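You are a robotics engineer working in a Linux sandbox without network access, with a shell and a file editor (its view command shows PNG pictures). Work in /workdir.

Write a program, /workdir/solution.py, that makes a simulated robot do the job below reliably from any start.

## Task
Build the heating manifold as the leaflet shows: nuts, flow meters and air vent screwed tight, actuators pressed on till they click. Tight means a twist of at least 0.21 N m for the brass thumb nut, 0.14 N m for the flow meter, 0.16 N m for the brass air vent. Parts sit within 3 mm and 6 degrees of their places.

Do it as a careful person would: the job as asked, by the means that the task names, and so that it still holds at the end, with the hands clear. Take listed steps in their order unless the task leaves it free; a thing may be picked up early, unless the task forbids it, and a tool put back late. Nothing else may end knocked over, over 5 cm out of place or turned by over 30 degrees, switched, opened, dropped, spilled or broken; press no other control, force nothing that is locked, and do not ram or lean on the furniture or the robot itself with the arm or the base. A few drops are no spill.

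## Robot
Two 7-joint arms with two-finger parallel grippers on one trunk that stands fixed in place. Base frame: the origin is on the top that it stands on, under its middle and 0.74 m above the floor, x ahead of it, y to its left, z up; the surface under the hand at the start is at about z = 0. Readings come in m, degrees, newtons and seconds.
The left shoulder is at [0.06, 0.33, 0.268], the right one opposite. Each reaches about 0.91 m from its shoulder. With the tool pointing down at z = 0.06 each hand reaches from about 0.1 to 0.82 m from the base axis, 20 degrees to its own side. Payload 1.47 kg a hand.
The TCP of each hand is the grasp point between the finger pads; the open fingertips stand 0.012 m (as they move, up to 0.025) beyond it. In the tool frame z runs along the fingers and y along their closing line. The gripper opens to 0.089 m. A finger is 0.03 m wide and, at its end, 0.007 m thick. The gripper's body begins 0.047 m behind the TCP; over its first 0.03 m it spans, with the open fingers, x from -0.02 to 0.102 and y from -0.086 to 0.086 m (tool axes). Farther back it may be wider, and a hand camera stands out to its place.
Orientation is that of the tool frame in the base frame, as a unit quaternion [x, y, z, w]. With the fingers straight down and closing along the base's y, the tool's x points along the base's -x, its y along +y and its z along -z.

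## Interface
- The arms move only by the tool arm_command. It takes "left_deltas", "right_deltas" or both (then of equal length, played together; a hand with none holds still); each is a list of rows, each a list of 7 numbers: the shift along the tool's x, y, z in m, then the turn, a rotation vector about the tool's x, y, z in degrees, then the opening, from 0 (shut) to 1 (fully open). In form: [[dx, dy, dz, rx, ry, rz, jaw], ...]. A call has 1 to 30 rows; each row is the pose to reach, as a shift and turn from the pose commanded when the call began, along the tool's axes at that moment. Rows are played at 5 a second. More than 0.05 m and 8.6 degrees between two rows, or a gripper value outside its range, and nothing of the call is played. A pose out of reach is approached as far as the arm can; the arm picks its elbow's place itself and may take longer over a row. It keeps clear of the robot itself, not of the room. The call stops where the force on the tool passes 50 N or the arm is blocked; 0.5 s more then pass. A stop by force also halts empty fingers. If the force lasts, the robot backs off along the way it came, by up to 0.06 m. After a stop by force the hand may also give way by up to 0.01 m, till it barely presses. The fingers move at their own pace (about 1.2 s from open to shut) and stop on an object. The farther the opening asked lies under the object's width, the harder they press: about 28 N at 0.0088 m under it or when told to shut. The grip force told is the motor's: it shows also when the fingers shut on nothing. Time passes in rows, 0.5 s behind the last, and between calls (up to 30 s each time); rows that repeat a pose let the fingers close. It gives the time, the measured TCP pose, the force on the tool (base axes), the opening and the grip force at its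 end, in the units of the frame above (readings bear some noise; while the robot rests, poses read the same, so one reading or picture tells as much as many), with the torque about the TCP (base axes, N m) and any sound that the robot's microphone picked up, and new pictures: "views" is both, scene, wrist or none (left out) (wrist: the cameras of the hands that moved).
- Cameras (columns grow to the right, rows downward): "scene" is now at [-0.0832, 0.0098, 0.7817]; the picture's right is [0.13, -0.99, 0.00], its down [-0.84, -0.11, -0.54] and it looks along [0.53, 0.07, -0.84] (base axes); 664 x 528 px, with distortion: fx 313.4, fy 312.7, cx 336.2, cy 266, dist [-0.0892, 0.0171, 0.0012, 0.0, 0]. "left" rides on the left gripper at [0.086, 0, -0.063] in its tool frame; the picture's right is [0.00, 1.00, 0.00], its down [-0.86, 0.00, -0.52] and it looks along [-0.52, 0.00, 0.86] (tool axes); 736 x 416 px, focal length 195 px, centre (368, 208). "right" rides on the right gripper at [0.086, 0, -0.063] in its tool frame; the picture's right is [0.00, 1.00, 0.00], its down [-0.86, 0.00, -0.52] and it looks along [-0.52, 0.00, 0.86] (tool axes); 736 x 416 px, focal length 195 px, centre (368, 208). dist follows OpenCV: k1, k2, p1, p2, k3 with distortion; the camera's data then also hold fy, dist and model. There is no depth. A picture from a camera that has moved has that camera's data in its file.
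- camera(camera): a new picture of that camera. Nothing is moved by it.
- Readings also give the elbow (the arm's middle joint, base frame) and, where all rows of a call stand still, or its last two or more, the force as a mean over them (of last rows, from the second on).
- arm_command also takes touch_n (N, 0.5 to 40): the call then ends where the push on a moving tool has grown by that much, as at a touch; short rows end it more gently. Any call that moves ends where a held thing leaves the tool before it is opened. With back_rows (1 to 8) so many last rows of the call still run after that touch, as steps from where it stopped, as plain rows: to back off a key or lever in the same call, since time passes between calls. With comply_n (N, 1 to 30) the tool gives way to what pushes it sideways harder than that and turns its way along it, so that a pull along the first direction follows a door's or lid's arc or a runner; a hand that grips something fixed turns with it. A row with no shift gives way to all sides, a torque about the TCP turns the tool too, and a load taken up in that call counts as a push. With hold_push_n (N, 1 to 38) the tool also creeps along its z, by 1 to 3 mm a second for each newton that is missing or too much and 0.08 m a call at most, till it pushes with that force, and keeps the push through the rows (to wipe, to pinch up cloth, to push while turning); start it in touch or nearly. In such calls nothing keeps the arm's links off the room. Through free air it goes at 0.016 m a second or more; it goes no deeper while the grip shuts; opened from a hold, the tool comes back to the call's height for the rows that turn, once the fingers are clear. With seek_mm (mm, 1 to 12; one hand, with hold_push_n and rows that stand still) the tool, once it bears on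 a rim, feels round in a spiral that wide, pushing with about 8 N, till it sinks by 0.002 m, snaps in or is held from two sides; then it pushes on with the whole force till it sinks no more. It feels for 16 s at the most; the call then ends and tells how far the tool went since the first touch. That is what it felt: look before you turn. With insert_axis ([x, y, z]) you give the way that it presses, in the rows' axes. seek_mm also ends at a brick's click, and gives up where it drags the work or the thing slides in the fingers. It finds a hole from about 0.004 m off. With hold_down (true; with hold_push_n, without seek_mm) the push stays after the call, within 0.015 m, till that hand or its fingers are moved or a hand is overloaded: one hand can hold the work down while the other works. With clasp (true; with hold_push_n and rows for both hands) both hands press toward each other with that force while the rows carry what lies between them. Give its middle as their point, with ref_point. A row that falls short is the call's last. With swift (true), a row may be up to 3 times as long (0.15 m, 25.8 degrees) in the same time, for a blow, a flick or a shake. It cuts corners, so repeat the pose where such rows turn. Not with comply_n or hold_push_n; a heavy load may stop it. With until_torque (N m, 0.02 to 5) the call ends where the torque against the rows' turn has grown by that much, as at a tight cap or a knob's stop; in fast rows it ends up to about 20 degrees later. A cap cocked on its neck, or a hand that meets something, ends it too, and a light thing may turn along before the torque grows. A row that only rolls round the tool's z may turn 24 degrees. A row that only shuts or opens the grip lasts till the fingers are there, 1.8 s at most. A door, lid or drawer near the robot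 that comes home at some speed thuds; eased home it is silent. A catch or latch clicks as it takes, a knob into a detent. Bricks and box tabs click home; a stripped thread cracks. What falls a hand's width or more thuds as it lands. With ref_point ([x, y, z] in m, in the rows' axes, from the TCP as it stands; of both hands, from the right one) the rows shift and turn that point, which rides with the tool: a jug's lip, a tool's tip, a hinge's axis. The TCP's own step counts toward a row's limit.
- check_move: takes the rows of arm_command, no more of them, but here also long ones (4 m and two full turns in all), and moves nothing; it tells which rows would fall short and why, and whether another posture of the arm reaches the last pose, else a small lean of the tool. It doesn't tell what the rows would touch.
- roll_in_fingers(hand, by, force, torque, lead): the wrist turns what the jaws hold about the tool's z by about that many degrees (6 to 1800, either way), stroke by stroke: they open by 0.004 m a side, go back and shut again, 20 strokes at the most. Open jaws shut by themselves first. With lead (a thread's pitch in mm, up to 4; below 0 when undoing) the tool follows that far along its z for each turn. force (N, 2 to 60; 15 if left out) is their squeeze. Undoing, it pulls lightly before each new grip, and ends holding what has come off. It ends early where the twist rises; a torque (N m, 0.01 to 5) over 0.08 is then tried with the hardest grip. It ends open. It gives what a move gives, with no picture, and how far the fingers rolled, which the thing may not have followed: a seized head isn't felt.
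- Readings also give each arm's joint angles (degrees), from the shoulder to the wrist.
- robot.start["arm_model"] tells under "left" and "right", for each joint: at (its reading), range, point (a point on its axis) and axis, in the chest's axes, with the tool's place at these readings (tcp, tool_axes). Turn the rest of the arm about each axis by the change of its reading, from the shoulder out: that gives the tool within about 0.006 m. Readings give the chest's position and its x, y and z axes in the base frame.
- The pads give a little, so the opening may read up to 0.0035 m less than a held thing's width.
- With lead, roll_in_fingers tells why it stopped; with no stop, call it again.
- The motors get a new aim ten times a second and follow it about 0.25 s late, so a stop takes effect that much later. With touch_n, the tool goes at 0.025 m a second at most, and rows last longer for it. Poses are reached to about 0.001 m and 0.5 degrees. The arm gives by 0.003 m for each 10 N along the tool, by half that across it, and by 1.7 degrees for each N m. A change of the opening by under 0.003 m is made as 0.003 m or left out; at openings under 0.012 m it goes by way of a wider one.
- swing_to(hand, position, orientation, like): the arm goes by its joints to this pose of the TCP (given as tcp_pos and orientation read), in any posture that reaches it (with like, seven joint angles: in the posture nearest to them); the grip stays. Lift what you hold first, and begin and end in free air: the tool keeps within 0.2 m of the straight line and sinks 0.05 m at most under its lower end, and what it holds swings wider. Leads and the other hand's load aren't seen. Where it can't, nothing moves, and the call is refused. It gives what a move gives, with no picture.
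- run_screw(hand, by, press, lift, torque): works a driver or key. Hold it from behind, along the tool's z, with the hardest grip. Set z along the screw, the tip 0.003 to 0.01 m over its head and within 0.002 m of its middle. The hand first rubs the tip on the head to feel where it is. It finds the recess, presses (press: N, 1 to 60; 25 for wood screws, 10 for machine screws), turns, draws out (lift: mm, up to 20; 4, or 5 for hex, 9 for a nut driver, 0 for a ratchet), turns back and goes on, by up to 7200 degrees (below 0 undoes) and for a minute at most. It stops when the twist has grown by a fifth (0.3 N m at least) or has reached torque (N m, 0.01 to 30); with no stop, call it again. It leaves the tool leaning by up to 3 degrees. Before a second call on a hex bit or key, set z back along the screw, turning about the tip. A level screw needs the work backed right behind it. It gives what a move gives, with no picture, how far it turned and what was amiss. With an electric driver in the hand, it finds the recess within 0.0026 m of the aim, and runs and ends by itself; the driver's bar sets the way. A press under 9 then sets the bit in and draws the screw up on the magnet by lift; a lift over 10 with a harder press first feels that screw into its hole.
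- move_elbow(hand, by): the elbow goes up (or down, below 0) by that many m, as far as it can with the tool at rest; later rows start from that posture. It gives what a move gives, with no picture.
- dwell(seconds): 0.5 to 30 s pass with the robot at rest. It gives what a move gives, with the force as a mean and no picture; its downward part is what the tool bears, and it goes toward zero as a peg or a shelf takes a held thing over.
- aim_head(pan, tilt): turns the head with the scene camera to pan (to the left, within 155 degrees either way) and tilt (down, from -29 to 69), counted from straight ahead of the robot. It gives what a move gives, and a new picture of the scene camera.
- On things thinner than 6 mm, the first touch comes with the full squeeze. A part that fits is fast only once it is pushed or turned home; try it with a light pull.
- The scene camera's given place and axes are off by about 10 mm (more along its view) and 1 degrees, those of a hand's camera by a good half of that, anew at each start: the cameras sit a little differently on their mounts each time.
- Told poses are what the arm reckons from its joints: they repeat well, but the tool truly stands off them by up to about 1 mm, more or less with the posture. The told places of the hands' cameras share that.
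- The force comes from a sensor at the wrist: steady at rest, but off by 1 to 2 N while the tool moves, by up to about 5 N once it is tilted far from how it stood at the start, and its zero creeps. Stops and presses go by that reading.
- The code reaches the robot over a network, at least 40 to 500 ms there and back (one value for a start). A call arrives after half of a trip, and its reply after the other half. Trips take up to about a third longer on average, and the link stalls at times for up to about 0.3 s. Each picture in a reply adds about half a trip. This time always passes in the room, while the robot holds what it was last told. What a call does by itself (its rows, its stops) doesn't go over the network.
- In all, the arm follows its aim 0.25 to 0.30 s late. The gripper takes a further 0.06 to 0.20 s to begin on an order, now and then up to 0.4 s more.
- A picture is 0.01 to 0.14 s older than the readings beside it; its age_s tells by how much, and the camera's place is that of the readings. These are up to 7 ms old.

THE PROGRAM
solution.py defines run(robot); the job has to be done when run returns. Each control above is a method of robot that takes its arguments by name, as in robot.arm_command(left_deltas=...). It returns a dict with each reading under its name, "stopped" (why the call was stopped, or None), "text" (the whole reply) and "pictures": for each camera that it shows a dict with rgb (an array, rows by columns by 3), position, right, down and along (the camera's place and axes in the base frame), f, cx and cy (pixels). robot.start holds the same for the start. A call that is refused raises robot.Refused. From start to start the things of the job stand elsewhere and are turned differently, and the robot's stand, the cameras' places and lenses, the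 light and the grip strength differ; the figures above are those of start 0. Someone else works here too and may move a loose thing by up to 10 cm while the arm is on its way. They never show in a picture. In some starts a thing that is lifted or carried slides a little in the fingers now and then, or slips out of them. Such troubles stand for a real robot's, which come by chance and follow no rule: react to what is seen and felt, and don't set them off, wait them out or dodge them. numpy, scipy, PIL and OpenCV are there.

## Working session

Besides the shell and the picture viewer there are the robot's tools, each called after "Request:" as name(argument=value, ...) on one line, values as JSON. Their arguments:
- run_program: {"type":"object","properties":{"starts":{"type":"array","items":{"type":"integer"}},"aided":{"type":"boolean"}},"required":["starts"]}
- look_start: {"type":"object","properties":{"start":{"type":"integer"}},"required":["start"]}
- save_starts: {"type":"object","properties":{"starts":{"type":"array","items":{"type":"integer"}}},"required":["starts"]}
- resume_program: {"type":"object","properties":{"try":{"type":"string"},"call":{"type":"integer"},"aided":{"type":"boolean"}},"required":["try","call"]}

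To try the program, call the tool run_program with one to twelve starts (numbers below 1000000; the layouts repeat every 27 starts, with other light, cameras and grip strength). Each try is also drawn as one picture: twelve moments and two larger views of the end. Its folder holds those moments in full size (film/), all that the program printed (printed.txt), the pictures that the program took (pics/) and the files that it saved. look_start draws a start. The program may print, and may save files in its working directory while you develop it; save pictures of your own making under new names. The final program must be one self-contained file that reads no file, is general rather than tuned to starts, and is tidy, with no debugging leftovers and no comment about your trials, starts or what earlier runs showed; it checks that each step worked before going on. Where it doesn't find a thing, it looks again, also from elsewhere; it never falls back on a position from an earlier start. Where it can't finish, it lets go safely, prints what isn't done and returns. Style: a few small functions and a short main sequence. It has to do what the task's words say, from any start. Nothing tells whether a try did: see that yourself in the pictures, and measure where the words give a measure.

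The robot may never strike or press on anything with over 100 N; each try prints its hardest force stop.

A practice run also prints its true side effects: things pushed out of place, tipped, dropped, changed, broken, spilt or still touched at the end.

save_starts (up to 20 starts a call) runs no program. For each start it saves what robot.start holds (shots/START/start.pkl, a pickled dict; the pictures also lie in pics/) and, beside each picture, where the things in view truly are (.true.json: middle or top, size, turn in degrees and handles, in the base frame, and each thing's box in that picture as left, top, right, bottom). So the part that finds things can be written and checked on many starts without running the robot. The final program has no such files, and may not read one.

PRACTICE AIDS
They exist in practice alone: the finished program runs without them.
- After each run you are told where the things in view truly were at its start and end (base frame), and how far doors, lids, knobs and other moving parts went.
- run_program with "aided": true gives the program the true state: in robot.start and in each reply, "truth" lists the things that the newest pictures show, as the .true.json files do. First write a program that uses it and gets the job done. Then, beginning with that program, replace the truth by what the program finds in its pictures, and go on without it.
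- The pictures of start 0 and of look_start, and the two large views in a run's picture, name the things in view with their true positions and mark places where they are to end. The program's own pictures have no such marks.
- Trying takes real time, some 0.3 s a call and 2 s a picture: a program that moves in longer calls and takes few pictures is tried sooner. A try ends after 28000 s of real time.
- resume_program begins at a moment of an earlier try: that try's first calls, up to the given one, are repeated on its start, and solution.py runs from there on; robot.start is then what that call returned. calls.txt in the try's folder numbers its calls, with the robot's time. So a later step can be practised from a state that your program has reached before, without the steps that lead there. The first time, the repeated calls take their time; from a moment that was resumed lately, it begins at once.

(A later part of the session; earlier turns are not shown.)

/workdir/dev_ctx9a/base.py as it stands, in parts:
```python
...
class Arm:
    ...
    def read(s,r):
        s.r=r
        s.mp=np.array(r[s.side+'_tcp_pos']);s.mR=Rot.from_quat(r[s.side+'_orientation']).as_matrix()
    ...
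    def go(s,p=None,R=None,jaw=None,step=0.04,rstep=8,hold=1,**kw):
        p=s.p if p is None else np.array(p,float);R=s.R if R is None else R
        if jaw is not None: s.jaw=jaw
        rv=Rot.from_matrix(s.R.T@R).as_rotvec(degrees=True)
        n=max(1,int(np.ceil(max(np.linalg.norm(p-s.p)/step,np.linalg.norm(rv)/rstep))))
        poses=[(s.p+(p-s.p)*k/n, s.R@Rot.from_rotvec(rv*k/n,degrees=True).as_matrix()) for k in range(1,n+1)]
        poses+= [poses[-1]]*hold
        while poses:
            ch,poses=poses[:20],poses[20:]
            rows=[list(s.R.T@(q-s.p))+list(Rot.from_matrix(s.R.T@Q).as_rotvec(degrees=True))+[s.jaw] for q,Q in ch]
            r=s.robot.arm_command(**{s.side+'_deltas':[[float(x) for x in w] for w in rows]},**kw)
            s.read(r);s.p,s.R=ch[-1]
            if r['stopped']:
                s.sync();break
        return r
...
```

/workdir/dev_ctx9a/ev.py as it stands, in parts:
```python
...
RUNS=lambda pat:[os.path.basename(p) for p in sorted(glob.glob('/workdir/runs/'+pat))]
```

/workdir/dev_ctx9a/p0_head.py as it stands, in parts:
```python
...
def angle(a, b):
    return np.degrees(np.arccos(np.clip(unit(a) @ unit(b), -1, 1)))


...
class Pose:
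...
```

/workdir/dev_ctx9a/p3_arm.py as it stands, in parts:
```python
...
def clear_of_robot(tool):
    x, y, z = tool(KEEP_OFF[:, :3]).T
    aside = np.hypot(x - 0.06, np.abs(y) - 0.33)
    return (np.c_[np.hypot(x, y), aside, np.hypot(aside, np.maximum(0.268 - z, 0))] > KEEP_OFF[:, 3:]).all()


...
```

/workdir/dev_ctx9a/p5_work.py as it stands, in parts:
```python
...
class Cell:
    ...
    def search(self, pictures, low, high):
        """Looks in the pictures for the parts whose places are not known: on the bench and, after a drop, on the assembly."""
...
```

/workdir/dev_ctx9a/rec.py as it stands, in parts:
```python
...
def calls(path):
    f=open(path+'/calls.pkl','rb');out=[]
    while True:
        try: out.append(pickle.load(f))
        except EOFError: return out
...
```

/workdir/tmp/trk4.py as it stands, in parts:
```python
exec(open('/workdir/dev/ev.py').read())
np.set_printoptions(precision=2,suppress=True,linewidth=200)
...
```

```bash
cd /workdir; python3 - <<'EOF'
import sys;sys.path.insert(0,'/workdir/dev')
from rec import calls
cs=[c for c in calls('/workdir/runs/027_start215') if 'refused' not in c[2]]
print(cs[523][2]['text'][:1500])
EOF
python3 tmp/cl.py 027_start215 532 592 | cut -c1-150 | tail -12; for a in "201 137 140" "201 182 185" "213 115 118" "189 203 207"; do set -- $a; echo == $1; python3 tmp/cl.py 027_start$1 $2 $3 | cut -c1-200; done
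```

```text
time: 1824.5
left_tcp_pos: [0.2014, -0.2278, 0.1735]
left_orientation: [-0.662, 0.742, -0.072, -0.077]
left_ft_force: [-0.3, -0.3, -0.3]
left_torque: [0.05, -0.05, 0.04]
left_grip_width: 0.0308
left_grasp_force: 27.9
left_joint angles: [35.4, 20.4, 42.8, 109.8, -13.7, 44.2, -12.6]
left_elbow: [0.152, 0.2212, 0.529]
left hand out of reach, approached as far as the arm can: row 3 (row 3: the arm would meet the other arm; short by 0.024 m and 0.0 degrees)
right_tcp_pos: [0.161, -0.5498, 0.2992]
right_orientation: [1.0, 0.001, -0.001, -0.001]
right_ft_force: [-0.2, -0.2, -0.3]
right_torque: [0.07, -0.03, -0.03]
right_grip_width: 0.0416
right_grasp_force: 0.1
right_joint angles: [-38.9, -50.9, -17.1, 143.3, -13.3, 86.6, -49.1]
right_elbow: [-0.1019, -0.2191, 0.492]
left joints allow a turn about the tool's z of: [10.0, 0.0]
chest position: [0.0, -0.0, 0.2679]
chest axes: [[1.0, 0.0, 0.0], [0.0, 1.0, 0.0], [0.0, 0.0, 1.0]]
head pan, tilt: [-4.7, 63.6]
574 arm_ left_de=6 [201.7, -227.7, 173.2] tilt12 F [-0.4, -0.2, -0.6] w30.8 j [36, 20, 43, 110, -14, 44, -12] 
575 arm_ left_de=20 [201.7, -227.7, 173.2] tilt12 F [-0.3, -0.1, -0.4] w30.8 j [36, 20, 43, 110, -14, 44, -12] 
578 arm_ left_de=6 [201.7, -227.7, 173.2] tilt12 F [-0.3, -0.2, -0.4] w30.8 j [36, 20, 43, 110, -14, 44, -12] 
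579 arm_ left_de=20 [201.7, -227.7, 173.2] tilt12 F [-0.3, -0.2, -0.5] w30.8 j [36, 20, 43, 110, -14, 44, -12] 
582 arm_ left_de=6 [201.7, -227.7, 173.2] tilt12 F [-0.3, -0.2, -0.4] w30.8 j [36, 20, 43, 110, -14, 44, -12] 
583 arm_ left_de=20 [201.7, -227.7, 173.2] tilt12 F [-0.3, -0.1, -0.5] w30.8 j [36, 20, 43, 110, -14, 44, -12] 
586 arm_ left_de=6 [201.7, -227.7, 173.2] tilt12 F [-0.4, -0.2, -0.5] w30.8 j [36, 20, 43, 110, -14, 44, -12] 
587 arm_ left_de=19 [201.6, -227.7, 173.2] tilt12 F [-0.3, -0.2, -0.5] w30.8 j [36, 20, 43, 110, -14, 44, -12] 
588 arm_ left_de=24 [201.6, -227.7, 173.2] tilt12 F [-0.3, -0.2, -0.4] w30.8 j [36, 20, 43, 110, -14, 44, -12] 
589 arm_ left_de=8 touch_n=6 [201.7, -227.7, 173.2] tilt12 F [-0.3, -0.2, -0.6] w30.8 j [36, 20, 43, 110, -14, 44, -12] 
590 swin hand=left positio=[0.3, 0.55, 0.3] like=[-44.1, -30.14, 1.25, 133.02, 0.64, 77.11, -43.15] orienta=[1.0, -0.0, -0.0, 0.0] [299.9, 550.2, 299.
592 arm_ left_de=6 [159.6, 549.8, 299.3] tilt0 F [-0.2, -0.2, -0.4] w30.8 j [-49, -49, -11, 144, -8, 85, -56] 
== 201
137 arm_ left_de=15 touch_n=7 [364.3, 1.9, 77.5] tilt6 F [0.2, -0.4, 0.2] w48.4 j [16, 10, 32, 136, -18, 34, 152] 
138 arm_ left_de=1 [362.1, 1.5, 77.3] tilt5 F [-4.4, 0.2, 1.9] w33.7 j [16, 10, 33, 136, -17, 34, 152] 
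139 arm_ left_de=4 [360.6, 3.4, 80.7] tilt5 F [-4.1, -0.3, -7.1] w31.9 j [16, 9, 33, 136, -16, 35, 151] 
== 201
182 arm_ left_de=15 touch_n=7 [453.2, -3.0, 77.1] tilt7 F [0.4, -0.4, 0.4] w48.4 j [40, 18, 1, 123, -7, 34, -43] 
183 arm_ left_de=1 [452.0, -3.4, 77.3] tilt6 F [-2.3, -0.2, 1.5] w34.1 j [40, 18, 1, 123, -7, 35, -43] 
184 arm_ left_de=4 [450.3, -1.9, 80.1] tilt6 F [-2.5, -0.3, -6.2] w31.9 j [40, 17, 2, 123, -7, 36, -43] 
== 213
115 arm_ left_de=15 touch_n=7 [404.6, -2.3, 74.9] tilt6 F [0.3, 0.4, 0.3] w48.0 j [49, 13, -4, 130, -6, 34, -40] 
116 arm_ left_de=1 [401.6, -2.7, 75.1] tilt5 F [-5.3, 0.5, 2.8] w31.9 j [48, 13, -3, 130, -5, 34, -40] 
117 arm_ left_de=3 [401.4, -0.7, 78.4] tilt5 F [-2.7, 0.5, -6.4] w31.9 j [48, 12, -3, 130, -6, 35, -40] 
== 189
203 came camera=left 
204 arm_ left_de=1 [208.3, -197.1, 106.9] tilt0 F [0.1, -0.3, -0.3] w27.5 j [75, 23, -1, 108, 0, 49, -104] 
205 arm_ left_de=14 [207.8, -196.8, 143.4] tilt0 F [0.6, 0.1, -0.6] w27.5 j [74, 20, 0, 106, 0, 54, -104] 
206 arm_ left_de=8 touch_n=6 [207.8, -196.8, 143.0] tilt0 F [0.9, -0.3, -0.5] w27.5 j [74, 20, 0, 106, 0, 54, -104] 
207 swin hand=left positio=[0.41, 0.14, 0.22] like=[29.1, -13.21, -0.0, 132.24, -0.0, 60.98, -136.49] orienta=[-0.13, 0.99, 0.0, -0.0] [407.2, 135.9, 220.0] tilt0 F [0.6, -0.8, -0.5] w27.5 j [30, -13,
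```

```bash
cd /workdir; cat > tmp/meet.py <<'EOF'
exec(open('/workdir/dev/ev.py').read())
import re
np.set_printoptions(precision=0,suppress=True,linewidth=200)
for run in RUNS('02[3457]_*'):
    try: cs=rec.calls('/workdir/runs/'+run)
    except Exception: continue
    n=-1;last=None
    for name,kw,r in cs:
        n+='refused' not in r
        m=re.search(r'(left|right) hand out of reach.*?\((.*)\)',r.get('text','')) if name=='arm_command' else None
        if m:
            d=m[1];tool=Pose(r[d+'_tcp_pos'],Rotation.from_quat(r[d+'_orientation']).as_matrix())
            if last is not None and np.linalg.norm(tool.p-last)<.01: continue
            last=tool.p;x,y,z=tool(KEEP_OFF[:,:3]).T;aside=np.hypot(x-.06,np.abs(y)-.33);sh=np.hypot(aside,np.maximum(.268-z,0))
            print(run[:3],run[-3:],n,d[0],tool.p*1000,'t%.0f'%angle(tool.axis,-Z),int(clear_of_robot(tool)),sh[4:]*1000 if 'other arm' in m[2] else np.array(r[d+'_joint angles']),re.sub(r'row \d+: |short by ','',m[2])[:75])
EOF
python3 tmp/meet.py | cut -c1-190
```

```text
023 135 466 r [243. -97.  93.] t43 1 [ 24. -29.  15. 176.  88.  39.  52.] the arm would meet the robot's body; 0.019 m and 0.0 degrees
023 140 505 l [ 550. -110.  310.] t1 1 [ 40.  52.   7.  25.  -5. 102. -78.] the arm is stretched; 0.041 m and 7.0 degrees
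023 150 326 r [ 147. -270.   48.] t33 0 [ 22. -22.  21. 173.   5.  62. -10.] the arm would meet the robot's body; 0.006 m and 0.0 degrees
023 150 343 l [ 164. -255.  152.] t33 1 [262. 198. 225. 263.] the arm would meet the other arm; 0.004 m and 0.0 degrees
023 150 354 r [ 147. -270.   48.] t33 0 [ 22. -22.  21. 172.   5.  62.  -9.] the arm would meet the robot's body; 0.006 m and 0.0 degrees
023 150 397 l [ 163. -256.  135.] t33 1 [268. 198. 224. 262.] the arm would meet the other arm; 0.022 m and 0.0 degrees
024 146 149 r [156. 205. 129.] t20 0 [147. 186. 198. 216.] the arm would meet the other arm; 0.01 m and 1.0 degrees
024 151 761 r [270. -53. 171.] t50 1 [-86.  96.  91. 168. -83.  47. -10.] the arm would meet the robot's body; 0.008 m and 0.0 degrees
024 151 878 r [270. -53. 186.] t51 1 [-86. 103.  93. 168. -82.  52. -10.] the arm would meet the robot's body; 0.007 m and 0.0 degrees
024 155 326 l [ 174. -148.  154.] t0 1 [154. 214. 214. 214.] the arm would meet the other arm; 0.016 m and 0.0 degrees
025 165 576 l [ 36. -90. 171.] t10 1 [154. 220. 212. 201.] the arm would meet the other arm; 0.01 m and 3.0 degrees
025 188 572 l [  5.  88. 181.] t0 0 [ 121.  -46.  -17.  161.  -14.   65. -106.] the arm would meet the robot's body; 0.007 m and 5.0 degrees
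027 189 205 l [ 208. -197.  143.] t0 1 [153. 199. 199. 199.] the arm would meet the other arm; 0.017 m and 0.0 degrees
027 192 1058 l [ 35. -94.  87.] t11 1 [192. 221. 206. 194.] the arm would meet the other arm; 0.003 m and 1.0 degrees
027 201 544 l [ 230. -273.  144.] t12 1 [114. 205. 216. 230.] the arm would meet the other arm; 0.032 m and 0.0 degrees
027 201 760 l [ 200. -351.   42.] t29 1 [ 40.  60.  45.  84. -17.  35. -81.] the arm would meet the robot's body; 0.006 m and 0.0 degrees
027 215 523 l [ 201. -228.  174.] t12 1 [136. 193. 201. 213.] the arm would meet the other arm; 0.024 m and 0.0 degrees
```

```bash
cd /workdir; awk -F'[][ ]' '$2>=60 && $2<=260' runs/027_start201/notes.txt | cut -c1-190 | grep -v "found"
```

```text
[63 197s] take actuator(424,-194,30|90){0.7,0.5,0.1|0} right tilt 15 cost 126 fits 0 spare 16
[69 209s] hold actuator(419,-202,97|90){0.8,0.7,0.4|0} 1.63 0.376 41.6
[73 220s] laid down actuator(368,-226,30|90)
[79 232s] take blue bar(410,245,51|6){-2.0,-0.3,0.1|-6} left tilt 6 cost 6 fits 1 spare 16
[85 244s] hold blue bar(411,241,117|6){-2.4,0.9,1.0|0} 1.69 0.297 31.9
[89 251s] hold blue bar(364,-1,98|0){-0.2,2.7,-3.0|1} 1.74 0.248 31.9
[89 251s] track [-0.46,0.12] -0.16 base [407.8,-0.8] [0.44,0.43]
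[91 256s] poke [0.0,0.0] 3.15 [-0.06,0.05] [0.1,0.0,-5.2]
[97 263s] track [-0.15,0.15] -0.00358 base [407.6,-0.7] [0.82,0.65]
[97 263s] inspect blue bar(363,0,62|0){0.7,0.5,-1.1|0} [-0.89,0.68,1.63] [-0.04,-0.39,-0.12] [1.64,0.47]
[97 263s] === step 1
[101 271s] take red bar(435,403,49|6){-2.0,1.1,-0.8|-4} left tilt 6 cost 6 fits 1 spare 16
[107 283s] hold red bar(435,406,115|6){-2.6,-0.3,-0.2|-1} 1.73 0.289 31.9
[111 291s] hold red bar(453,-1,98|0){-0.8,-1.4,-0.6|1} 1.76 0.34 31.9
[111 291s] track [0.53,0.39] 0.247 base [408.1,-0.5] [0.26,0.4]
[113 296s] poke [0.0,0.0] 0.814 [-0.34,-0.66] [0.3,-0.1,-5.0]
[119 303s] track [0.98,-0.13] -0.205 base [409.1,-0.4] [0.58,0.61]
[119 303s] inspect red bar(455,-2,62|0){-0.9,-0.2,-1.0|0} [1.13,0.79,1.5] [-0.08,0.41,-0.02] [1.68,0.48]
[123 308s] track [0.01,-0.18] -0.000687 base [409.1,-0.6] [0.55,0.6]
[123 308s] inspect red bar(455,-2,62|0){-0.8,-0.2,-1.0|0} [1.02,0.71,1.51] [0.0,0.39,0.0] [1.67,0.48]
[127 314s] track [-0.04,-0.49] -0.0415 base [409.1,-1.1] [0.35,0.62]
[127 314s] inspect blue bar(365,1,63|1){-0.7,-0.2,-2.0|-1} [-2.1,0.6,2.5] [0.05,0.75,-0.06] [1.6,0.46]
[127 314s] TROUBLE the blue bar does not sit on its seat
[131 320s] === step 1
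[135 325s] take blue bar(366,2,63|6){-2.0,-1.0,-2.3|-6} left tilt 6 cost 12 fits 1 spare 16
[139 337s] TROUBLE the left arm was held up: it fell short
[146 350s] laid down blue bar(243,75,47|0)
[146 350s] === step 1
[150 355s] take blue bar(248,64,50|7){-3.3,0.3,3.7|0} left tilt 7 cost 20 fits 1 spare 16
[157 374s] hold blue bar(244,61,117|7){-1.2,0.9,4.6|2} 1.72 0.244 31.9
[160 378s] hold blue bar(366,-1,98|0){-0.6,0.9,4.7|4} 1.74 0.256 31.9
[160 378s] track [-0.79,0.45] -0.019 base [408.3,-0.7] [-0.01,0.31]
[162 384s] poke [0.0,0.0] -4.01 [0.2,-0.64] [-1.2,-1.4,0.3]
[168 391s] track [-0.58,0.02] 0.0155 base [407.7,-0.7] [0.31,0.65]
[168 391s] inspect blue bar(364,-1,62|1){0.4,0.6,-1.1|-1} [0.16,0.9,1.59] [0.36,-0.54,0.0] [1.57,0.47]
[172 396s] track [-0.02,0.25] 0.0419 base [407.7,-0.5] [0.64,0.6]
[172 396s] inspect red bar(454,-3,61|0){0.3,1.2,-0.5|0} [2.6,1.0,1.0] [0.14,-0.18,0.0] [1.67,0.49]
[172 396s] TROUBLE the red bar does not sit on its seat
[176 402s] === step 1
[180 406s] take red bar(455,-3,63|6){-1.2,1.4,-1.6|-6} left tilt 6 cost 12 fits 1 spare 16
[184 418s] TROUBLE the left arm was held up: it fell short
[191 432s] laid down red bar(243,75,47|0)
[223 505s] === step 1
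[230 546s] take red bar(245,67,53|7){-1.5,1.3,1.3|0} left tilt 7 cost 8 fits 1 spare 16
[236 559s] hold red bar(241,63,120|7){-1.1,1.5,2.2|2} 1.83 0.261 31.9
[240 569s] hold red bar(453,0,98|0){-0.5,-0.7,2.2|4} 1.84 0.265 31.9
[240 569s] track [0.32,0.32] 0.347 base [408.0,-0.4] [0.24,0.39]
[242 575s] poke [0.0,0.0] -1.76 [0.08,-0.48] [0.6,-0.2,-4.2]
[248 582s] track [1.19,-0.5] -0.287 base [409.2,-0.7] [0.55,0.6]
[248 582s] inspect red bar(455,-2,62|0){-0.7,-0.7,-1.3|0} [1.48,0.48,1.76] [0.3,0.27,0.03] [1.53,0.45]
[252 586s] track [-0.27,0.35] -0.136 base [408.9,-0.2] [0.55,0.6]
[252 586s] inspect red bar(455,-1,63|1){-0.7,-2.1,-1.7|-1} [0.4,0.7,2.2] [-0.03,0.83,0.22] [1.36,0.43]
[256 592s] track [0.29,-0.94] -0.0615 base [409.2,-1.2] [0.28,0.51]
[256 592s] inspect blue bar(365,0,60|0){-1.1,0.2,0.5|0} [-0.66,0.83,-0.01] [0.29,-0.36,0.09] [1.56,0.42]
[256 592s] === step 2
```

```bash
cd /workdir; for s in 213 194; do echo == $s; awk -F'[][ ]' '$2>=60 && $2<=150' runs/027_start$s/notes.txt | cut -c1-170 | grep -v "found\|===" | grep -B6 -A6 TROUBLE | head -24; done
```

```text
== 213
[93 255s] track [1.27,0.47] 0.0157 base [359.1,0.0] [0.24,0.22]
[95 260s] poke [0.0,0.0] 0.695 [-0.09,-0.52] [-0.2,0.4,-5.2]
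[101 267s] track [-0.12,-0.04] 0.0222 base [359.0,-0.0] [0.63,0.62]
[101 267s] inspect blue bar(315,-1,62|1){-0.6,0.8,-1.1|-1} [0.55,0.63,1.64] [0.16,-0.62,-0.07] [1.73,0.44]
[105 273s] track [-0.38,-0.55] -0.0263 base [358.6,-0.5] [0.55,0.57]
[105 273s] inspect red bar(405,-3,61|0){-0.6,0.5,-0.3|0} [2.2,1.0,0.8] [0.24,-0.16,0.01] [1.8,0.48]
[105 273s] TROUBLE the red bar does not sit on its seat
[113 282s] take red bar(406,-3,60|5){-1.8,0.5,0.6|-5} left tilt 5 cost 11 fits 1 spare 16
[117 294s] TROUBLE the left arm was held up: it fell short
[125 311s] laid down red bar(368,325,47|0)
[129 316s] take red bar(371,324,47|7){-1.7,1.3,-0.4|-7} left tilt 7 cost 7 fits 1 spare 16
[135 329s] hold red bar(366,323,115|7){-0.4,1.9,0.7|-1} 1.88 0.238 31.9
[139 336s] hold red bar(404,0,98|0){-0.7,1.4,0.9|1} 1.84 0.273 31.9
[139 336s] track [-0.36,1.1] 1.17 base [358.2,-0.4] [-0.21,0.27]
[141 341s] poke [0.0,0.0] -0.402 [-0.22,-0.0] [0.7,0.5,-5.0]
== 194
[106 305s] hold red bar(315,6,150|54){-3.4,-0.6,-2.7|-1} 1.29 0.171 31.9
[110 316s] hold red bar(452,50,99|0){-0.7,2.8,-2.0|0} 1.1 0.0932 31.9
[110 316s] track [1.83,-0.25] 1.03 base [409.2,48.9] [-0.56,0.11]
[112 323s] poke [0.0,0.0] 1.46 [-0.44,0.15] [-0.2,-0.5,-4.8]
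[118 331s] track [-0.18,1.56] -0.721 base [409.0,51.0] [0.41,0.55]
[118 331s] inspect red bar(455,54,61|0){-1.6,-0.6,0.3|0} [-2.4,0.6,0.2] [0.22,0.33,0.03] [1.65,0.48]
[118 331s] TROUBLE the red bar does not sit on its seat
[128 354s] take red bar(454,52,62|4){-0.5,0.7,-1.1|-4} left tilt 4 cost 5 fits 1 spare 16
[134 368s] hold red bar(450,52,129|4){0.6,1.0,-0.4|0} 1.91 0.422 31.9
[137 372s] hold red bar(454,51,98|0){0.8,1.2,0.2|1} 1.9 0.42 31.9
[137 372s] track [-2.0,-1.3] -0.07 base [407.0,49.7] [-0.08,0.46]
[139 378s] poke [0.0,0.0] 0.558 [0.77,-0.35] [0.3,-0.4,-4.6]
[145 386s] track [0.32,0.43] -0.193 base [407.4,50.3] [0.36,0.62]
```

```bash
cd /workdir; awk -F'[][ ]' '$2>=625 && $2<=700' runs/027_start206/notes.txt | cut -c1-170 | grep -v "found\|==="; grep "bar" runs/027_start206/notes.txt | grep inspect | cut -c1-170
```

```text
[629 1903s] take actuator(550,-355,30|90){0.1,0.1,0.4|0} right tilt 0 cost 95 fits 0 spare 16
[635 1914s] hold actuator(550,-355,98|90) 1.48 0.407 41.6
[643 1932s] hold actuator(271,0,121|45){-1.0,-0.0,0.1|0} 1.55 0.423 41.6
[643 1932s] pass actuator(271,0,121|45){-0.6,-0.1,0.3|0} -> actuator(271,0,120|44){-0.8,0.1,1.5|1} [1.66,0.52]
[651 1948s] hold actuator(271,0,119|44){-0.7,-0.4,2.2|1} 1.64 0.341 42
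[656 1955s] hold actuator(363,51,134|0) 1.64 0.365 41.6
[656 1955s] track [0.24,1.03] 0.333 base [408.8,0.9] [0.68,0.36] [0.37,0.18] [1.86,0.47]
[658 1958s] poke [4.9,-1.0] 16.6 [4.5,-0.6] [-0.5,1.6,0.0]
[660 1962s] poke [0.0,0.0] 4.2 [1.19,-0.49] [0.1,0.7,0.0]
[666 1968s] track [-0.25,-0.27] 0.0861 base [408.7,0.7] [0.48,0.53] [0.8,0.27] [1.84,0.42]
[666 1968s] inspect actuator(364,50,110|0) [0.82,0.7,1.19] [-0.0,0.0,0.0] [1.95,0.59]
[669 1978s] press 10 [365.6,49.4,161.9] [-0.3,1.5,10.0] [1.84,-1.33,-0.0] 
[670 1980s] press 14 [364.9,49.5,161.4] [0.9,2.9,14.5] [0.96,-1.44,-0.0] 
[671 1983s] press 18 [364.5,50.3,161.5] [-0.6,2.2,19.4] [0.79,-0.53,-0.0] 
[672 1985s] press 22 [365.0,50.2,161.5] [1.8,1.8,21.0] [0.93,-0.57,-0.0] 
[673 1987s] press 26 [364.9,50.0,161.5] [0.8,2.7,25.0] [0.98,-0.91,-0.0] 
[674 1988s] press 30 [364.6,50.2,161.4] [0.2,3.5,30.4] [0.77,-0.83,-0.0] 
[675 1990s] press 34 [364.4,50.0,161.4] [0.2,4.1,33.7] [0.57,-1.12,-0.0] 
[676 1992s] press 38 [364.2,50.3,161.3] [-0.3,4.6,38.7] [0.45,-0.89,-0.0] 
[677 1994s] TROUBLE the actuator did not click
[685 2003s] track [-0.05,-0.06] 0.008 base [408.6,0.7] [0.5,0.5] [0.7,0.28] [1.85,0.41]
[685 2003s] inspect actuator(362,52,110|0) [-0.88,-1.68,1.06] [0.0,-0.0,0.0] [1.95,0.59]
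[688 2014s] press 10 [363.4,50.3,161.7] [-1.9,2.5,9.9] [0.69,-0.58,-0.0] 
[689 2016s] press 14 [363.5,50.1,161.6] [-2.9,3.6,14.2] [0.94,-0.94,-0.0] 
[690 2018s] press 18 [363.5,50.2,161.6] [-2.7,3.1,17.1] [0.91,-0.77,-0.0] 
[691 2019s] press 22 [362.9,50.9,161.3] [-3.3,5.6,23.0] [0.4,-0.44,-0.0] 
[692 2022s] press 26 [362.3,51.7,159.6] [-5.8,6.5,24.7] [0.17,0.22,-0.0] 
[693 2024s] press 30 [363.2,50.5,161.4] [-2.5,5.4,28.1] [0.58,-0.81,-0.0] 
[694 2026s] press 34 [363.3,50.4,161.4] [-4.1,7.2,32.9] [0.92,-1.18,-0.0] 
[695 2028s] press 38 [363.3,50.4,161.3] [-4.0,7.4,38.3] [0.9,-1.21,-0.0] 
[696 2029s] TROUBLE the actuator did not click
[105 276s] inspect blue bar(364,1,62|1){0.5,-0.4,-0.1|179} [-0.83,0.5,1.55] [0.78,0.69,0.17] [1.57,0.38]
[144 355s] inspect red bar(453,1,61|1){0.3,-1.1,0.1|-1} [-0.63,-0.12,0.43] [0.49,0.46,0.21] [1.76,0.53]
[148 360s] inspect red bar(453,1,62|0){0.3,-1.2,-0.6|0} [-0.7,-0.25,1.12] [0.39,0.3,0.23] [1.83,0.54]
[152 365s] inspect blue bar(363,1,62|1){0.7,-1.1,0.1|179} [-0.52,0.47,1.35] [0.97,0.71,0.22] [1.62,0.36]
```

```bash
cd /workdir; awk -F'[][ ]' '$2>=50 && $2<=125' runs/027_start206/notes.txt | cut -c1-200 | grep -v "==="; python3 tmp/cl.py 027_start206 62 69 | cut -c1-220; cat tmp/show.py
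```

```text
[56 144s] found blue bar(408,246,49|0){-0.2,-1.1,2.3|0} red bar(434,289,45|13){-0.4,0.3,2.5|5} strap(203,81,11|5){0.5,0.2,1.3|-1} strap(199,144,11|5){0.7,-0.7,1.4|-1} actuator(429,-377,30|90){-0.7,0.1
[60 178s] take blue bar(408,245,50|0){0.2,-0.5,0.6|0} left tilt 0 cost 60 fits 1 spare 16
[66 190s] hold blue bar(408,246,119|0){0.1,-1.1,0.2|0} 1.64 0.431 24.8
[68 194s] TROUBLE the blue bar slipped
[85 240s] take blue bar(319,59,49|42){-1.1,-0.8,-0.7|92} left tilt 42 cost 86 fits 1 spare 16
[93 259s] hold blue bar(339,78,107|42){0.3,-1.6,-0.5|96} 0.831 0.185 32
[97 265s] hold blue bar(363,0,98|0){0.4,-0.4,-0.1|180} 0.714 0.219 32
[97 265s] track [0.24,0.28] 0.353 base [408.7,0.6] [0.42,0.45]
[99 270s] poke [0.0,0.0] 1.67 [0.01,0.67] [-0.6,0.9,-5.0]
[105 276s] track [-0.69,0.25] -0.221 base [408.0,0.7] [0.86,0.65]
[105 276s] inspect blue bar(364,1,62|1){0.5,-0.4,-0.1|179} [-0.83,0.5,1.55] [0.78,0.69,0.17] [1.57,0.38]
[109 284s] take red bar(434,286,48|5){-0.2,3.0,0.2|13} left tilt 5 cost 5 fits 1 spare 16
[112 292s] short 0.541 width 36.9 32
[112 292s] TROUBLE the fingers did not close on the red bar
[125 319s] take red bar(433,287,48|18){0.8,-0.1,0.1|0} left tilt 18 cost 23 fits 1 spare 16
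62 arm_ left_de=15 touch_n=7 [407.8, 245.7, 96.1] tilt0 F [0.1, 0.2, -0.2] w41.3 j [2, -8, 12, 150, 3, 38, 102] 
63 arm_ left_de=1 [407.8, 245.7, 96.1] tilt0 F [-1.0, 0.4, 0.7] w24.8 j [2, -8, 12, 150, 3, 38, 102] 
64 arm_ left_de=3 [407.8, 245.6, 104.4] tilt0 F [0.1, 0.4, -5.9] w24.8 j [2, -10, 12, 150, 3, 39, 102] 
65 arm_ left_de=4 [407.5, 245.9, 164.7] tilt0 F [0.3, 0.2, -5.5] w24.8 j [2, -17, 11, 145, 4, 52, 100] 
66 came camera=left 
67 arm_ left_de=1 [407.7, 245.9, 164.6] tilt0 F [0.0, 0.2, -5.8] w24.8 j [2, -17, 11, 145, 4, 52, 100] 
68 arm_ left_de=15 [373.5, 51.1, 213.3] tilt0 F [0.0, 0.4, -0.6] w14.0 j [21, -9, 20, 129, 3, 60, 58]  stopped in row 12 (left hand): the held thing left the tool; the commanded pose is now the measured one
"""show.py RUN idx... : tiles pictures of a run (by call number) to tmp/show.png"""
import sys;sys.path.insert(0,'/workdir/dev')
from rec import calls
import cv2,numpy as np,glob
run=sys.argv[1];want=[int(a) for a in sys.argv[2:]]
cs=calls('/workdir/runs/'+run);k=-1;ims=[]
for n,kw,r in cs:
    k+='refused' not in r
    if k in want and r.get('pictures'):
        for cam,p in r['pictures'].items():
            im=cv2.imread('/workdir/runs/'+run+'/'+p['rgb']);cv2.putText(im,'%d %s'%(k,cam),(5,20),0,0.7,(0,255,255),2);ims.append(im)
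while len(ims)%2: ims.append(ims[0]*0)
cv2.imwrite('/workdir/tmp/show.png',np.vstack([np.hstack(ims[i:i+2]) for i in range(0,len(ims),2)]))
```

```bash
cd /workdir; python3 tmp/show.py 027_start206 82 84 103 105
```

```text
(no output)
```

View /workdir/tmp/show.png

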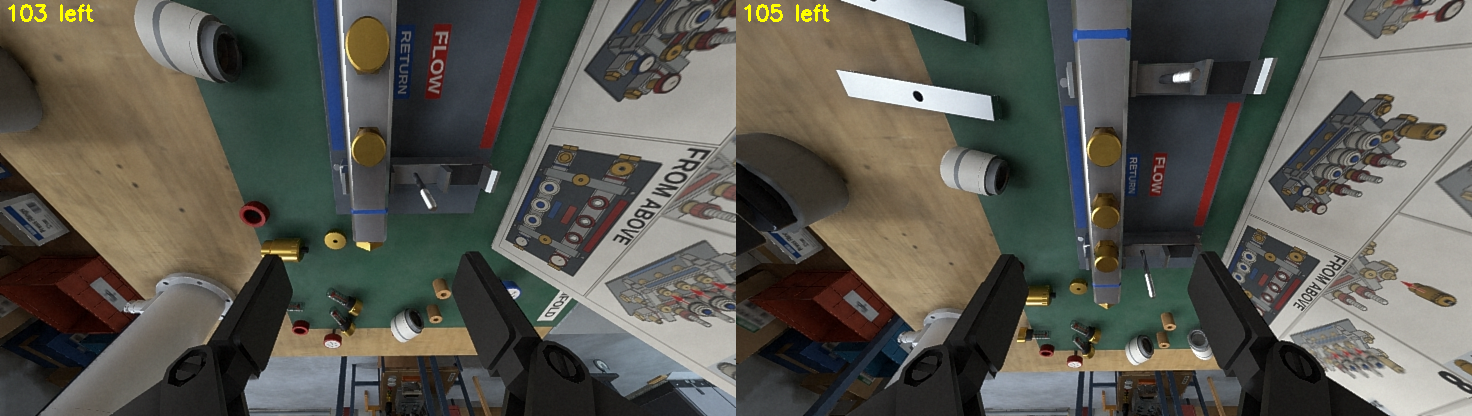

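```bash
cd /workdir; awk -F'[][ ]' '$2>=50 && $2<=450' runs/027_start192/notes.txt | cut -c1-160 | grep -v "===\|track\|poke" | head -60
```

```text
[57 147s] found red bar(420,462,45|0){0.7,0.5,1.7|0} blue bar(260,222,31|85){-0.9,0.2,-0.6|-3} strap(158,89,12|8){1.1,0.5,2.4|2} actuator(409,-278,29|90) strap(
[65 198s] take actuator(413,-138,30|90){0.3,0.1,0.4|0} right tilt 15 cost 138 fits 0 spare 16
[71 210s] hold actuator(418,-147,97|90){-0.1,0.2,0.5|0} 1.68 0.314 41.6
[77 230s] laid down actuator(193,-125,30|90)
[84 249s] take blue bar(259,221,29|83){-0.5,0.9,0.9|-1} left tilt 43 cost 347 fits 0 spare 9
[90 264s] TROUBLE the blue bar slipped
[103 296s] take blue bar(254,181,38|89){1.2,0.9,1.4|1} left tilt 3 cost 73 fits 0 spare 16
[109 308s] hold blue bar(255,181,105|89){1.1,1.1,1.7|1} 1.73 0.364 70
[110 310s] TROUBLE the blue bar slipped
[123 341s] take blue bar(267,247,38|53){0.7,1.9,2.5|-4} left tilt 38 cost 116 fits 1 spare 16
[129 356s] TROUBLE the blue bar slipped
[142 387s] take red bar(421,462,46|0){0.1,1.1,1.0|0} left tilt 0 cost 0 fits 1 spare 16
[148 400s] hold red bar(421,461,113|0){-0.7,0.7,0.5|0} 1.85 0.36 32
[152 407s] hold red bar(402,49,98|0){-0.1,1.9,1.4|0} 1.84 0.365 32
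[160 419s] inspect red bar(403,48,61|0){0.3,1.6,0.3|0} [0.49,0.3,0.18] [0.15,0.12,-0.25] [1.76,0.51]
[168 438s] push blue bar(256,334,45|127){0.8,0.6,1.1|0} [-5.5,-31.1,-0.0]
[181 467s] push blue bar(256,334,45|128){1.1,1.1,1.0|-1} [-30.0,-51.8,0.2]
[193 493s] push blue bar(256,334,44|128){1.3,1.1,1.7|0} [-29.5,-52.2,-0.1]
[205 518s] push blue bar(256,334,45|127){1.3,0.9,1.2|1} [-29.8,-52.2,-0.1]
[210 524s] TROUBLE no blue bar was found that can be taken
[248 613s] found strap(217,131,17|0){1.0,1.9,0.4|0} strap(158,88,16|0){1.1,1.2,-2.5|9} actuator(409,-279,29|90) actuator(193,-130,30|90){0.3,0.9,0.4|0} blue the
[248 613s] TROUBLE no blue bar was found that can be taken
[300 792s] found strap(218,131,17|0){0.5,1.8,0.3|0} strap(158,88,14|6){0.8,0.5,-0.8|3} actuator(193,-130,30|90){0.1,1.1,0.4|0} actuator(409,-279,29|90) actuator
[300 792s] TROUBLE no blue bar was found that can be taken
[349 961s] found blue bar(255,338,36|70){2.2,-4.2,9.6|57} strap(157,88,13|8){2.5,0.5,-0.0|1} strap(218,131,16|0){1.2,1.8,0.8|0} actuator(409,-279,29|90) actuato
[357 1008s] take blue bar(256,336,45|58){0.9,-1.7,1.0|69} left tilt 43 cost 119 fits 1 spare 16
[363 1021s] hold blue bar(266,309,101|58){3.4,-3.5,-2.9|84} 0.667 0.134 20.9
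[367 1028s] hold blue bar(312,48,98|0){6.0,0.9,2.9|160} 1.04 0.126 20.9
[381 1047s] hold blue bar(314,48,99|0){6.9,0.6,3.2|160} 1.06 0.121 20.9 SLID [-1.8,0.0,6.8] 0.3
[389 1058s] inspect blue bar(313,49,61|1){-1.1,-0.7,6.8|127} [0.2,0.07,0.7] [-0.45,0.39,-0.04] [0.34,0.02]
[389 1058s] TROUBLE the blue bar does not sit on its seat
[410 1138s] push blue bar(312,48,68|127){-0.5,-0.1,-0.1|1} [-3.9,-33.2,1.4]
[424 1180s] push blue bar(315,36,68|122){-0.3,0.0,-0.6|0} [-13.5,34.1,1.1]
[437 1218s] push blue bar(314,45,67|127){1.0,0.3,1.4|-2} [-4.1,28.7,-0.6]
```

```bash
cd /workdir; python3 tmp/cl.py 027_start192 86 90 | cut -c1-210;echo; python3 tmp/cl.py 027_start192 105 110 | cut -c1-210; echo; python3 tmp/cl.py 027_start192 125 129 | cut -c1-210; echo; python3 tmp/cl.py 027_start215 87 93 | cut -c1-210; python3 tmp/show.py 027_start192 82 84 166 168
```

```text
86 arm_ left_de=5 [240.2, 147.0, 87.8] tilt43 F [-0.2, -0.1, 0.5] w33.7 j [14, 2, 53, 145, -28, 72, 162] 
87 arm_ left_de=15 touch_n=7 [250.5, 183.1, 47.1] tilt43 F [-0.2, -1.4, 0.4] w33.7 j [12, 7, 49, 151, -36, 65, 167] 
88 arm_ left_de=1 [250.6, 183.0, 47.2] tilt43 F [0.3, -1.5, 0.3] w25.9 j [12, 7, 49, 151, -36, 65, 167] 
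89 arm_ left_de=4 [250.1, 183.8, 54.1] tilt43 F [-0.2, 0.9, -2.8] w24.8 j [12, 4, 50, 151, -34, 65, 165] 
90 arm_ left_de=4 [243.5, 156.5, 104.8] tilt43 F [-0.1, 0.0, 0.0] w13.7 j [14, -4, 52, 146, -24, 72, 157]  stopped in row 4 (left hand): the held thing left the tool; the commanded pose is now the measured one

105 arm_ left_de=15 touch_n=7 [254.6, 184.0, 46.2] tilt3 F [-0.1, -0.3, 0.3] w84.8 j [30, -21, 8, 173, 9, 30, 28] 
106 arm_ left_de=1 [254.5, 184.0, 46.2] tilt2 F [-0.3, -0.1, 0.5] w70.0 j [30, -21, 8, 173, 9, 30, 28] 
107 arm_ left_de=4 [254.0, 184.2, 54.7] tilt2 F [-0.2, 0.1, -5.2] w70.0 j [30, -24, 8, 172, 9, 33, 28] 
108 arm_ left_de=4 [255.7, 184.4, 114.4] tilt2 F [-0.4, -0.3, -4.9] w70.0 j [29, -36, 7, 168, 8, 50, 28] 
109 came camera=left 
110 arm_ left_de=15 [283.8, 184.6, 178.8] tilt3 F [-0.5, -0.1, 0.4] w58.0 j [27, -38, 5, 157, 5, 62, 27]  stopped in row 4 (left hand): the held thing left the tool; the commanded pose is now the measured one

125 arm_ left_de=4 [267.0, 314.3, 113.2] tilt38 F [-0.3, -0.4, 0.3] w41.2 j [22, -53, -62, 171, -11, 58, -102] 
126 arm_ left_de=15 touch_n=7 [267.2, 280.7, 69.9] tilt38 F [-0.5, 0.7, 1.3] w41.2 j [31, -45, -69, 176, -11, 42, -104] 
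127 arm_ left_de=1 [267.8, 282.2, 71.3] tilt38 F [-0.5, 2.6, 3.2] w24.8 j [30, -46, -69, 176, -11, 43, -104] 
128 arm_ left_de=3 [267.1, 280.2, 77.2] tilt38 F [-2.6, 0.0, 0.7] w24.8 j [29, -47, -67, 176, -11, 45, -103] 
129 arm_ left_de=4 [267.1, 305.4, 129.3] tilt38 F [-0.1, -0.6, 0.5] w14.4 j [21, -57, -58, 171, -10, 61, -100]  stopped in row 4 (left hand): the held thing left the tool; the commanded pose is now the measured

87 arm_ left_de=1 [386.6, 399.1, 64.1] tilt6 F [-1.4, 2.4, 0.6] w32.0 j [20, -7, -35, 155, 3, 33, -7] 
88 arm_ left_de=4 [387.6, 398.0, 71.7] tilt6 F [0.3, 0.0, -5.3] w32.0 j [19, -9, -35, 154, 2, 35, -6] 
89 arm_ left_de=4 [387.2, 402.8, 131.7] tilt6 F [0.2, -0.2, -5.6] w32.0 j [18, -20, -34, 151, -7, 48, 1] 
90 came camera=left 
91 arm_ left_de=1 [387.3, 402.6, 131.6] tilt6 F [0.1, -0.3, -5.7] w32.0 j [18, -20, -34, 151, -7, 48, 1] 
92 arm_ left_de=17 [401.4, -0.5, 241.0] tilt0 F [-0.1, -0.2, -5.7] w32.0 j [51, 1, -7, 114, 0, 65, -46] 
93 arm_ left_de=5 [402.8, -0.7, 147.4] tilt0 F [-0.1, -0.3, 0.1] w20.5 j [50, 7, -6, 123, 1, 50, -47]  heard: thud stopped in row 4 (left hand): the held thing left the tool; the commanded pose is now the measu
```

```bash
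cd /workdir; for s in 201 204 207 213; do echo == $s; grep -B3 "did not close on the strap\|no strap was" runs/027_start$s/notes.txt | grep "take\|short\|push" | cut -c1-150; done; python3 tmp/show.py 027_start207 112 114; grep "take strap\|laid down strap\|push strap\|hold strap" runs/027_start207/notes.txt | cut -c1-150 | tail -14
```

```text
== 201
[294 671s] take strap(216,587,7|0) left tilt 0 cost 0 fits 1 spare 16
[297 678s] short 0.834 width 7.9 20
[309 693s] take strap(285,586,11|4) left tilt 4 cost 4 fits 1 spare 16
[312 701s] short 0.72 width 8.4 20
[324 714s] take strap(355,579,10|90) left tilt 0 cost 91 fits 0 spare 16
[327 722s] short 0.364 width 0 10
[339 736s] take strap(420,586,9|4) left tilt 4 cost 4 fits 1 spare 16
[342 744s] short 0.438 width 8.4 20
== 204
[143 363s] take strap(607,-539,7|0) right tilt 0 cost 0 fits 1 spare 16
[146 371s] short 0.878 width 8.4 20
[161 400s] push strap(605,-535,1|84) [-30.7,51.7,0.0]
[170 419s] TROUBLE no strap was found that can be taken
== 207
[115 280s] take strap(550,-485,8|0) right tilt 0 cost 0 fits 1 spare 16
[118 289s] short 0.799 width 8 20
[131 307s] take strap(531,-485,6|3) right tilt 3 cost 18 fits 1 spare 16
[134 316s] short 0.363 width 8.8 20
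[146 332s] take strap(551,-486,7|4) right tilt 4 cost 30 fits 1 spare 16
[149 340s] short 0.413 width 8 20
[162 361s] take strap(554,-488,11|5) right tilt 5 cost 23 fits 1 spare 16
[165 369s] short 0.42 width 8.4 20
[214 506s] take strap(556,-487,8|4) right tilt 4 cost 46 fits 1 spare 16
[217 514s] short 0.25 width 9.2 20
[330 783s] TROUBLE no strap was found that can be taken
== 213
[159 365s] take strap(216,-191,17|0){-0.9,0.8,0.5|0} left tilt 0 cost 24 fits 1 spare 16
[162 373s] short 0.622 width 8.1 20
[131 307s] take strap(531,-485,6|3) right tilt 3 cost 18 fits 1 spare 16
[146 332s] take strap(551,-486,7|4) right tilt 4 cost 30 fits 1 spare 16
[162 361s] take strap(554,-488,11|5) right tilt 5 cost 23 fits 1 spare 16
[214 506s] take strap(556,-487,8|4) right tilt 4 cost 46 fits 1 spare 16
[284 682s] take strap(169,369,16|0){-1.4,-0.9,1.1|0} left tilt 28 cost 166 fits 0 spare 16
[290 693s] hold strap(171,388,79|0){-0.4,-1.2,1.3|0} 1.63 0.385 20
[295 707s] laid down strap(192,-50,17|0)
[302 723s] take strap(190,-53,17|0){1.9,2.4,5.4|5} right tilt 0 cost 0 fits 1 spare 16
[308 734s] hold strap(190,-53,85|0){0.6,1.3,5.5|5} 1.8 0.281 20.4
[312 742s] hold strap(358,188,124|0){1.4,1.2,6.5|4} 1.85 0.27 20.4
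[347 818s] take strap(191,-20,12|3){2.3,1.5,1.0|0} right tilt 3 cost 20 fits 1 spare 16
[365 846s] take strap(191,-11,12|3){1.6,1.5,1.0|0} right tilt 3 cost 28 fits 1 spare 16
[371 858s] hold strap(189,-12,81|3){1.8,1.3,1.1|0} 1.88 0.474 20
[374 862s] hold strap(356,12,124|0){1.0,0.4,1.2|2} 1.91 0.54 20Traceback (most recent call last):
  File "/workdir/tmp/show.py", line 13, in <module>
    cv2.imwrite('/workdir/tmp/show.png',np.vstack([np.hstack(ims[i:i+2]) for i in range(0,len(ims),2)]))
                                        ~~~~~~~~~^^^^^^^^^^^^^^^^^^^^^^^^^^^^^^^^^^^^^^^^^^^^^^^^^^^^^^
    return _nx.concatenate(arrs, 0, dtype=dtype, casting=casting)
           ~~~~~~~~~~~~~~~^^^^^^^^^^^^^^^^^^^^^^^^^^^^^^^^^^^^^^^
ValueError: need at least one array to concatenate
```

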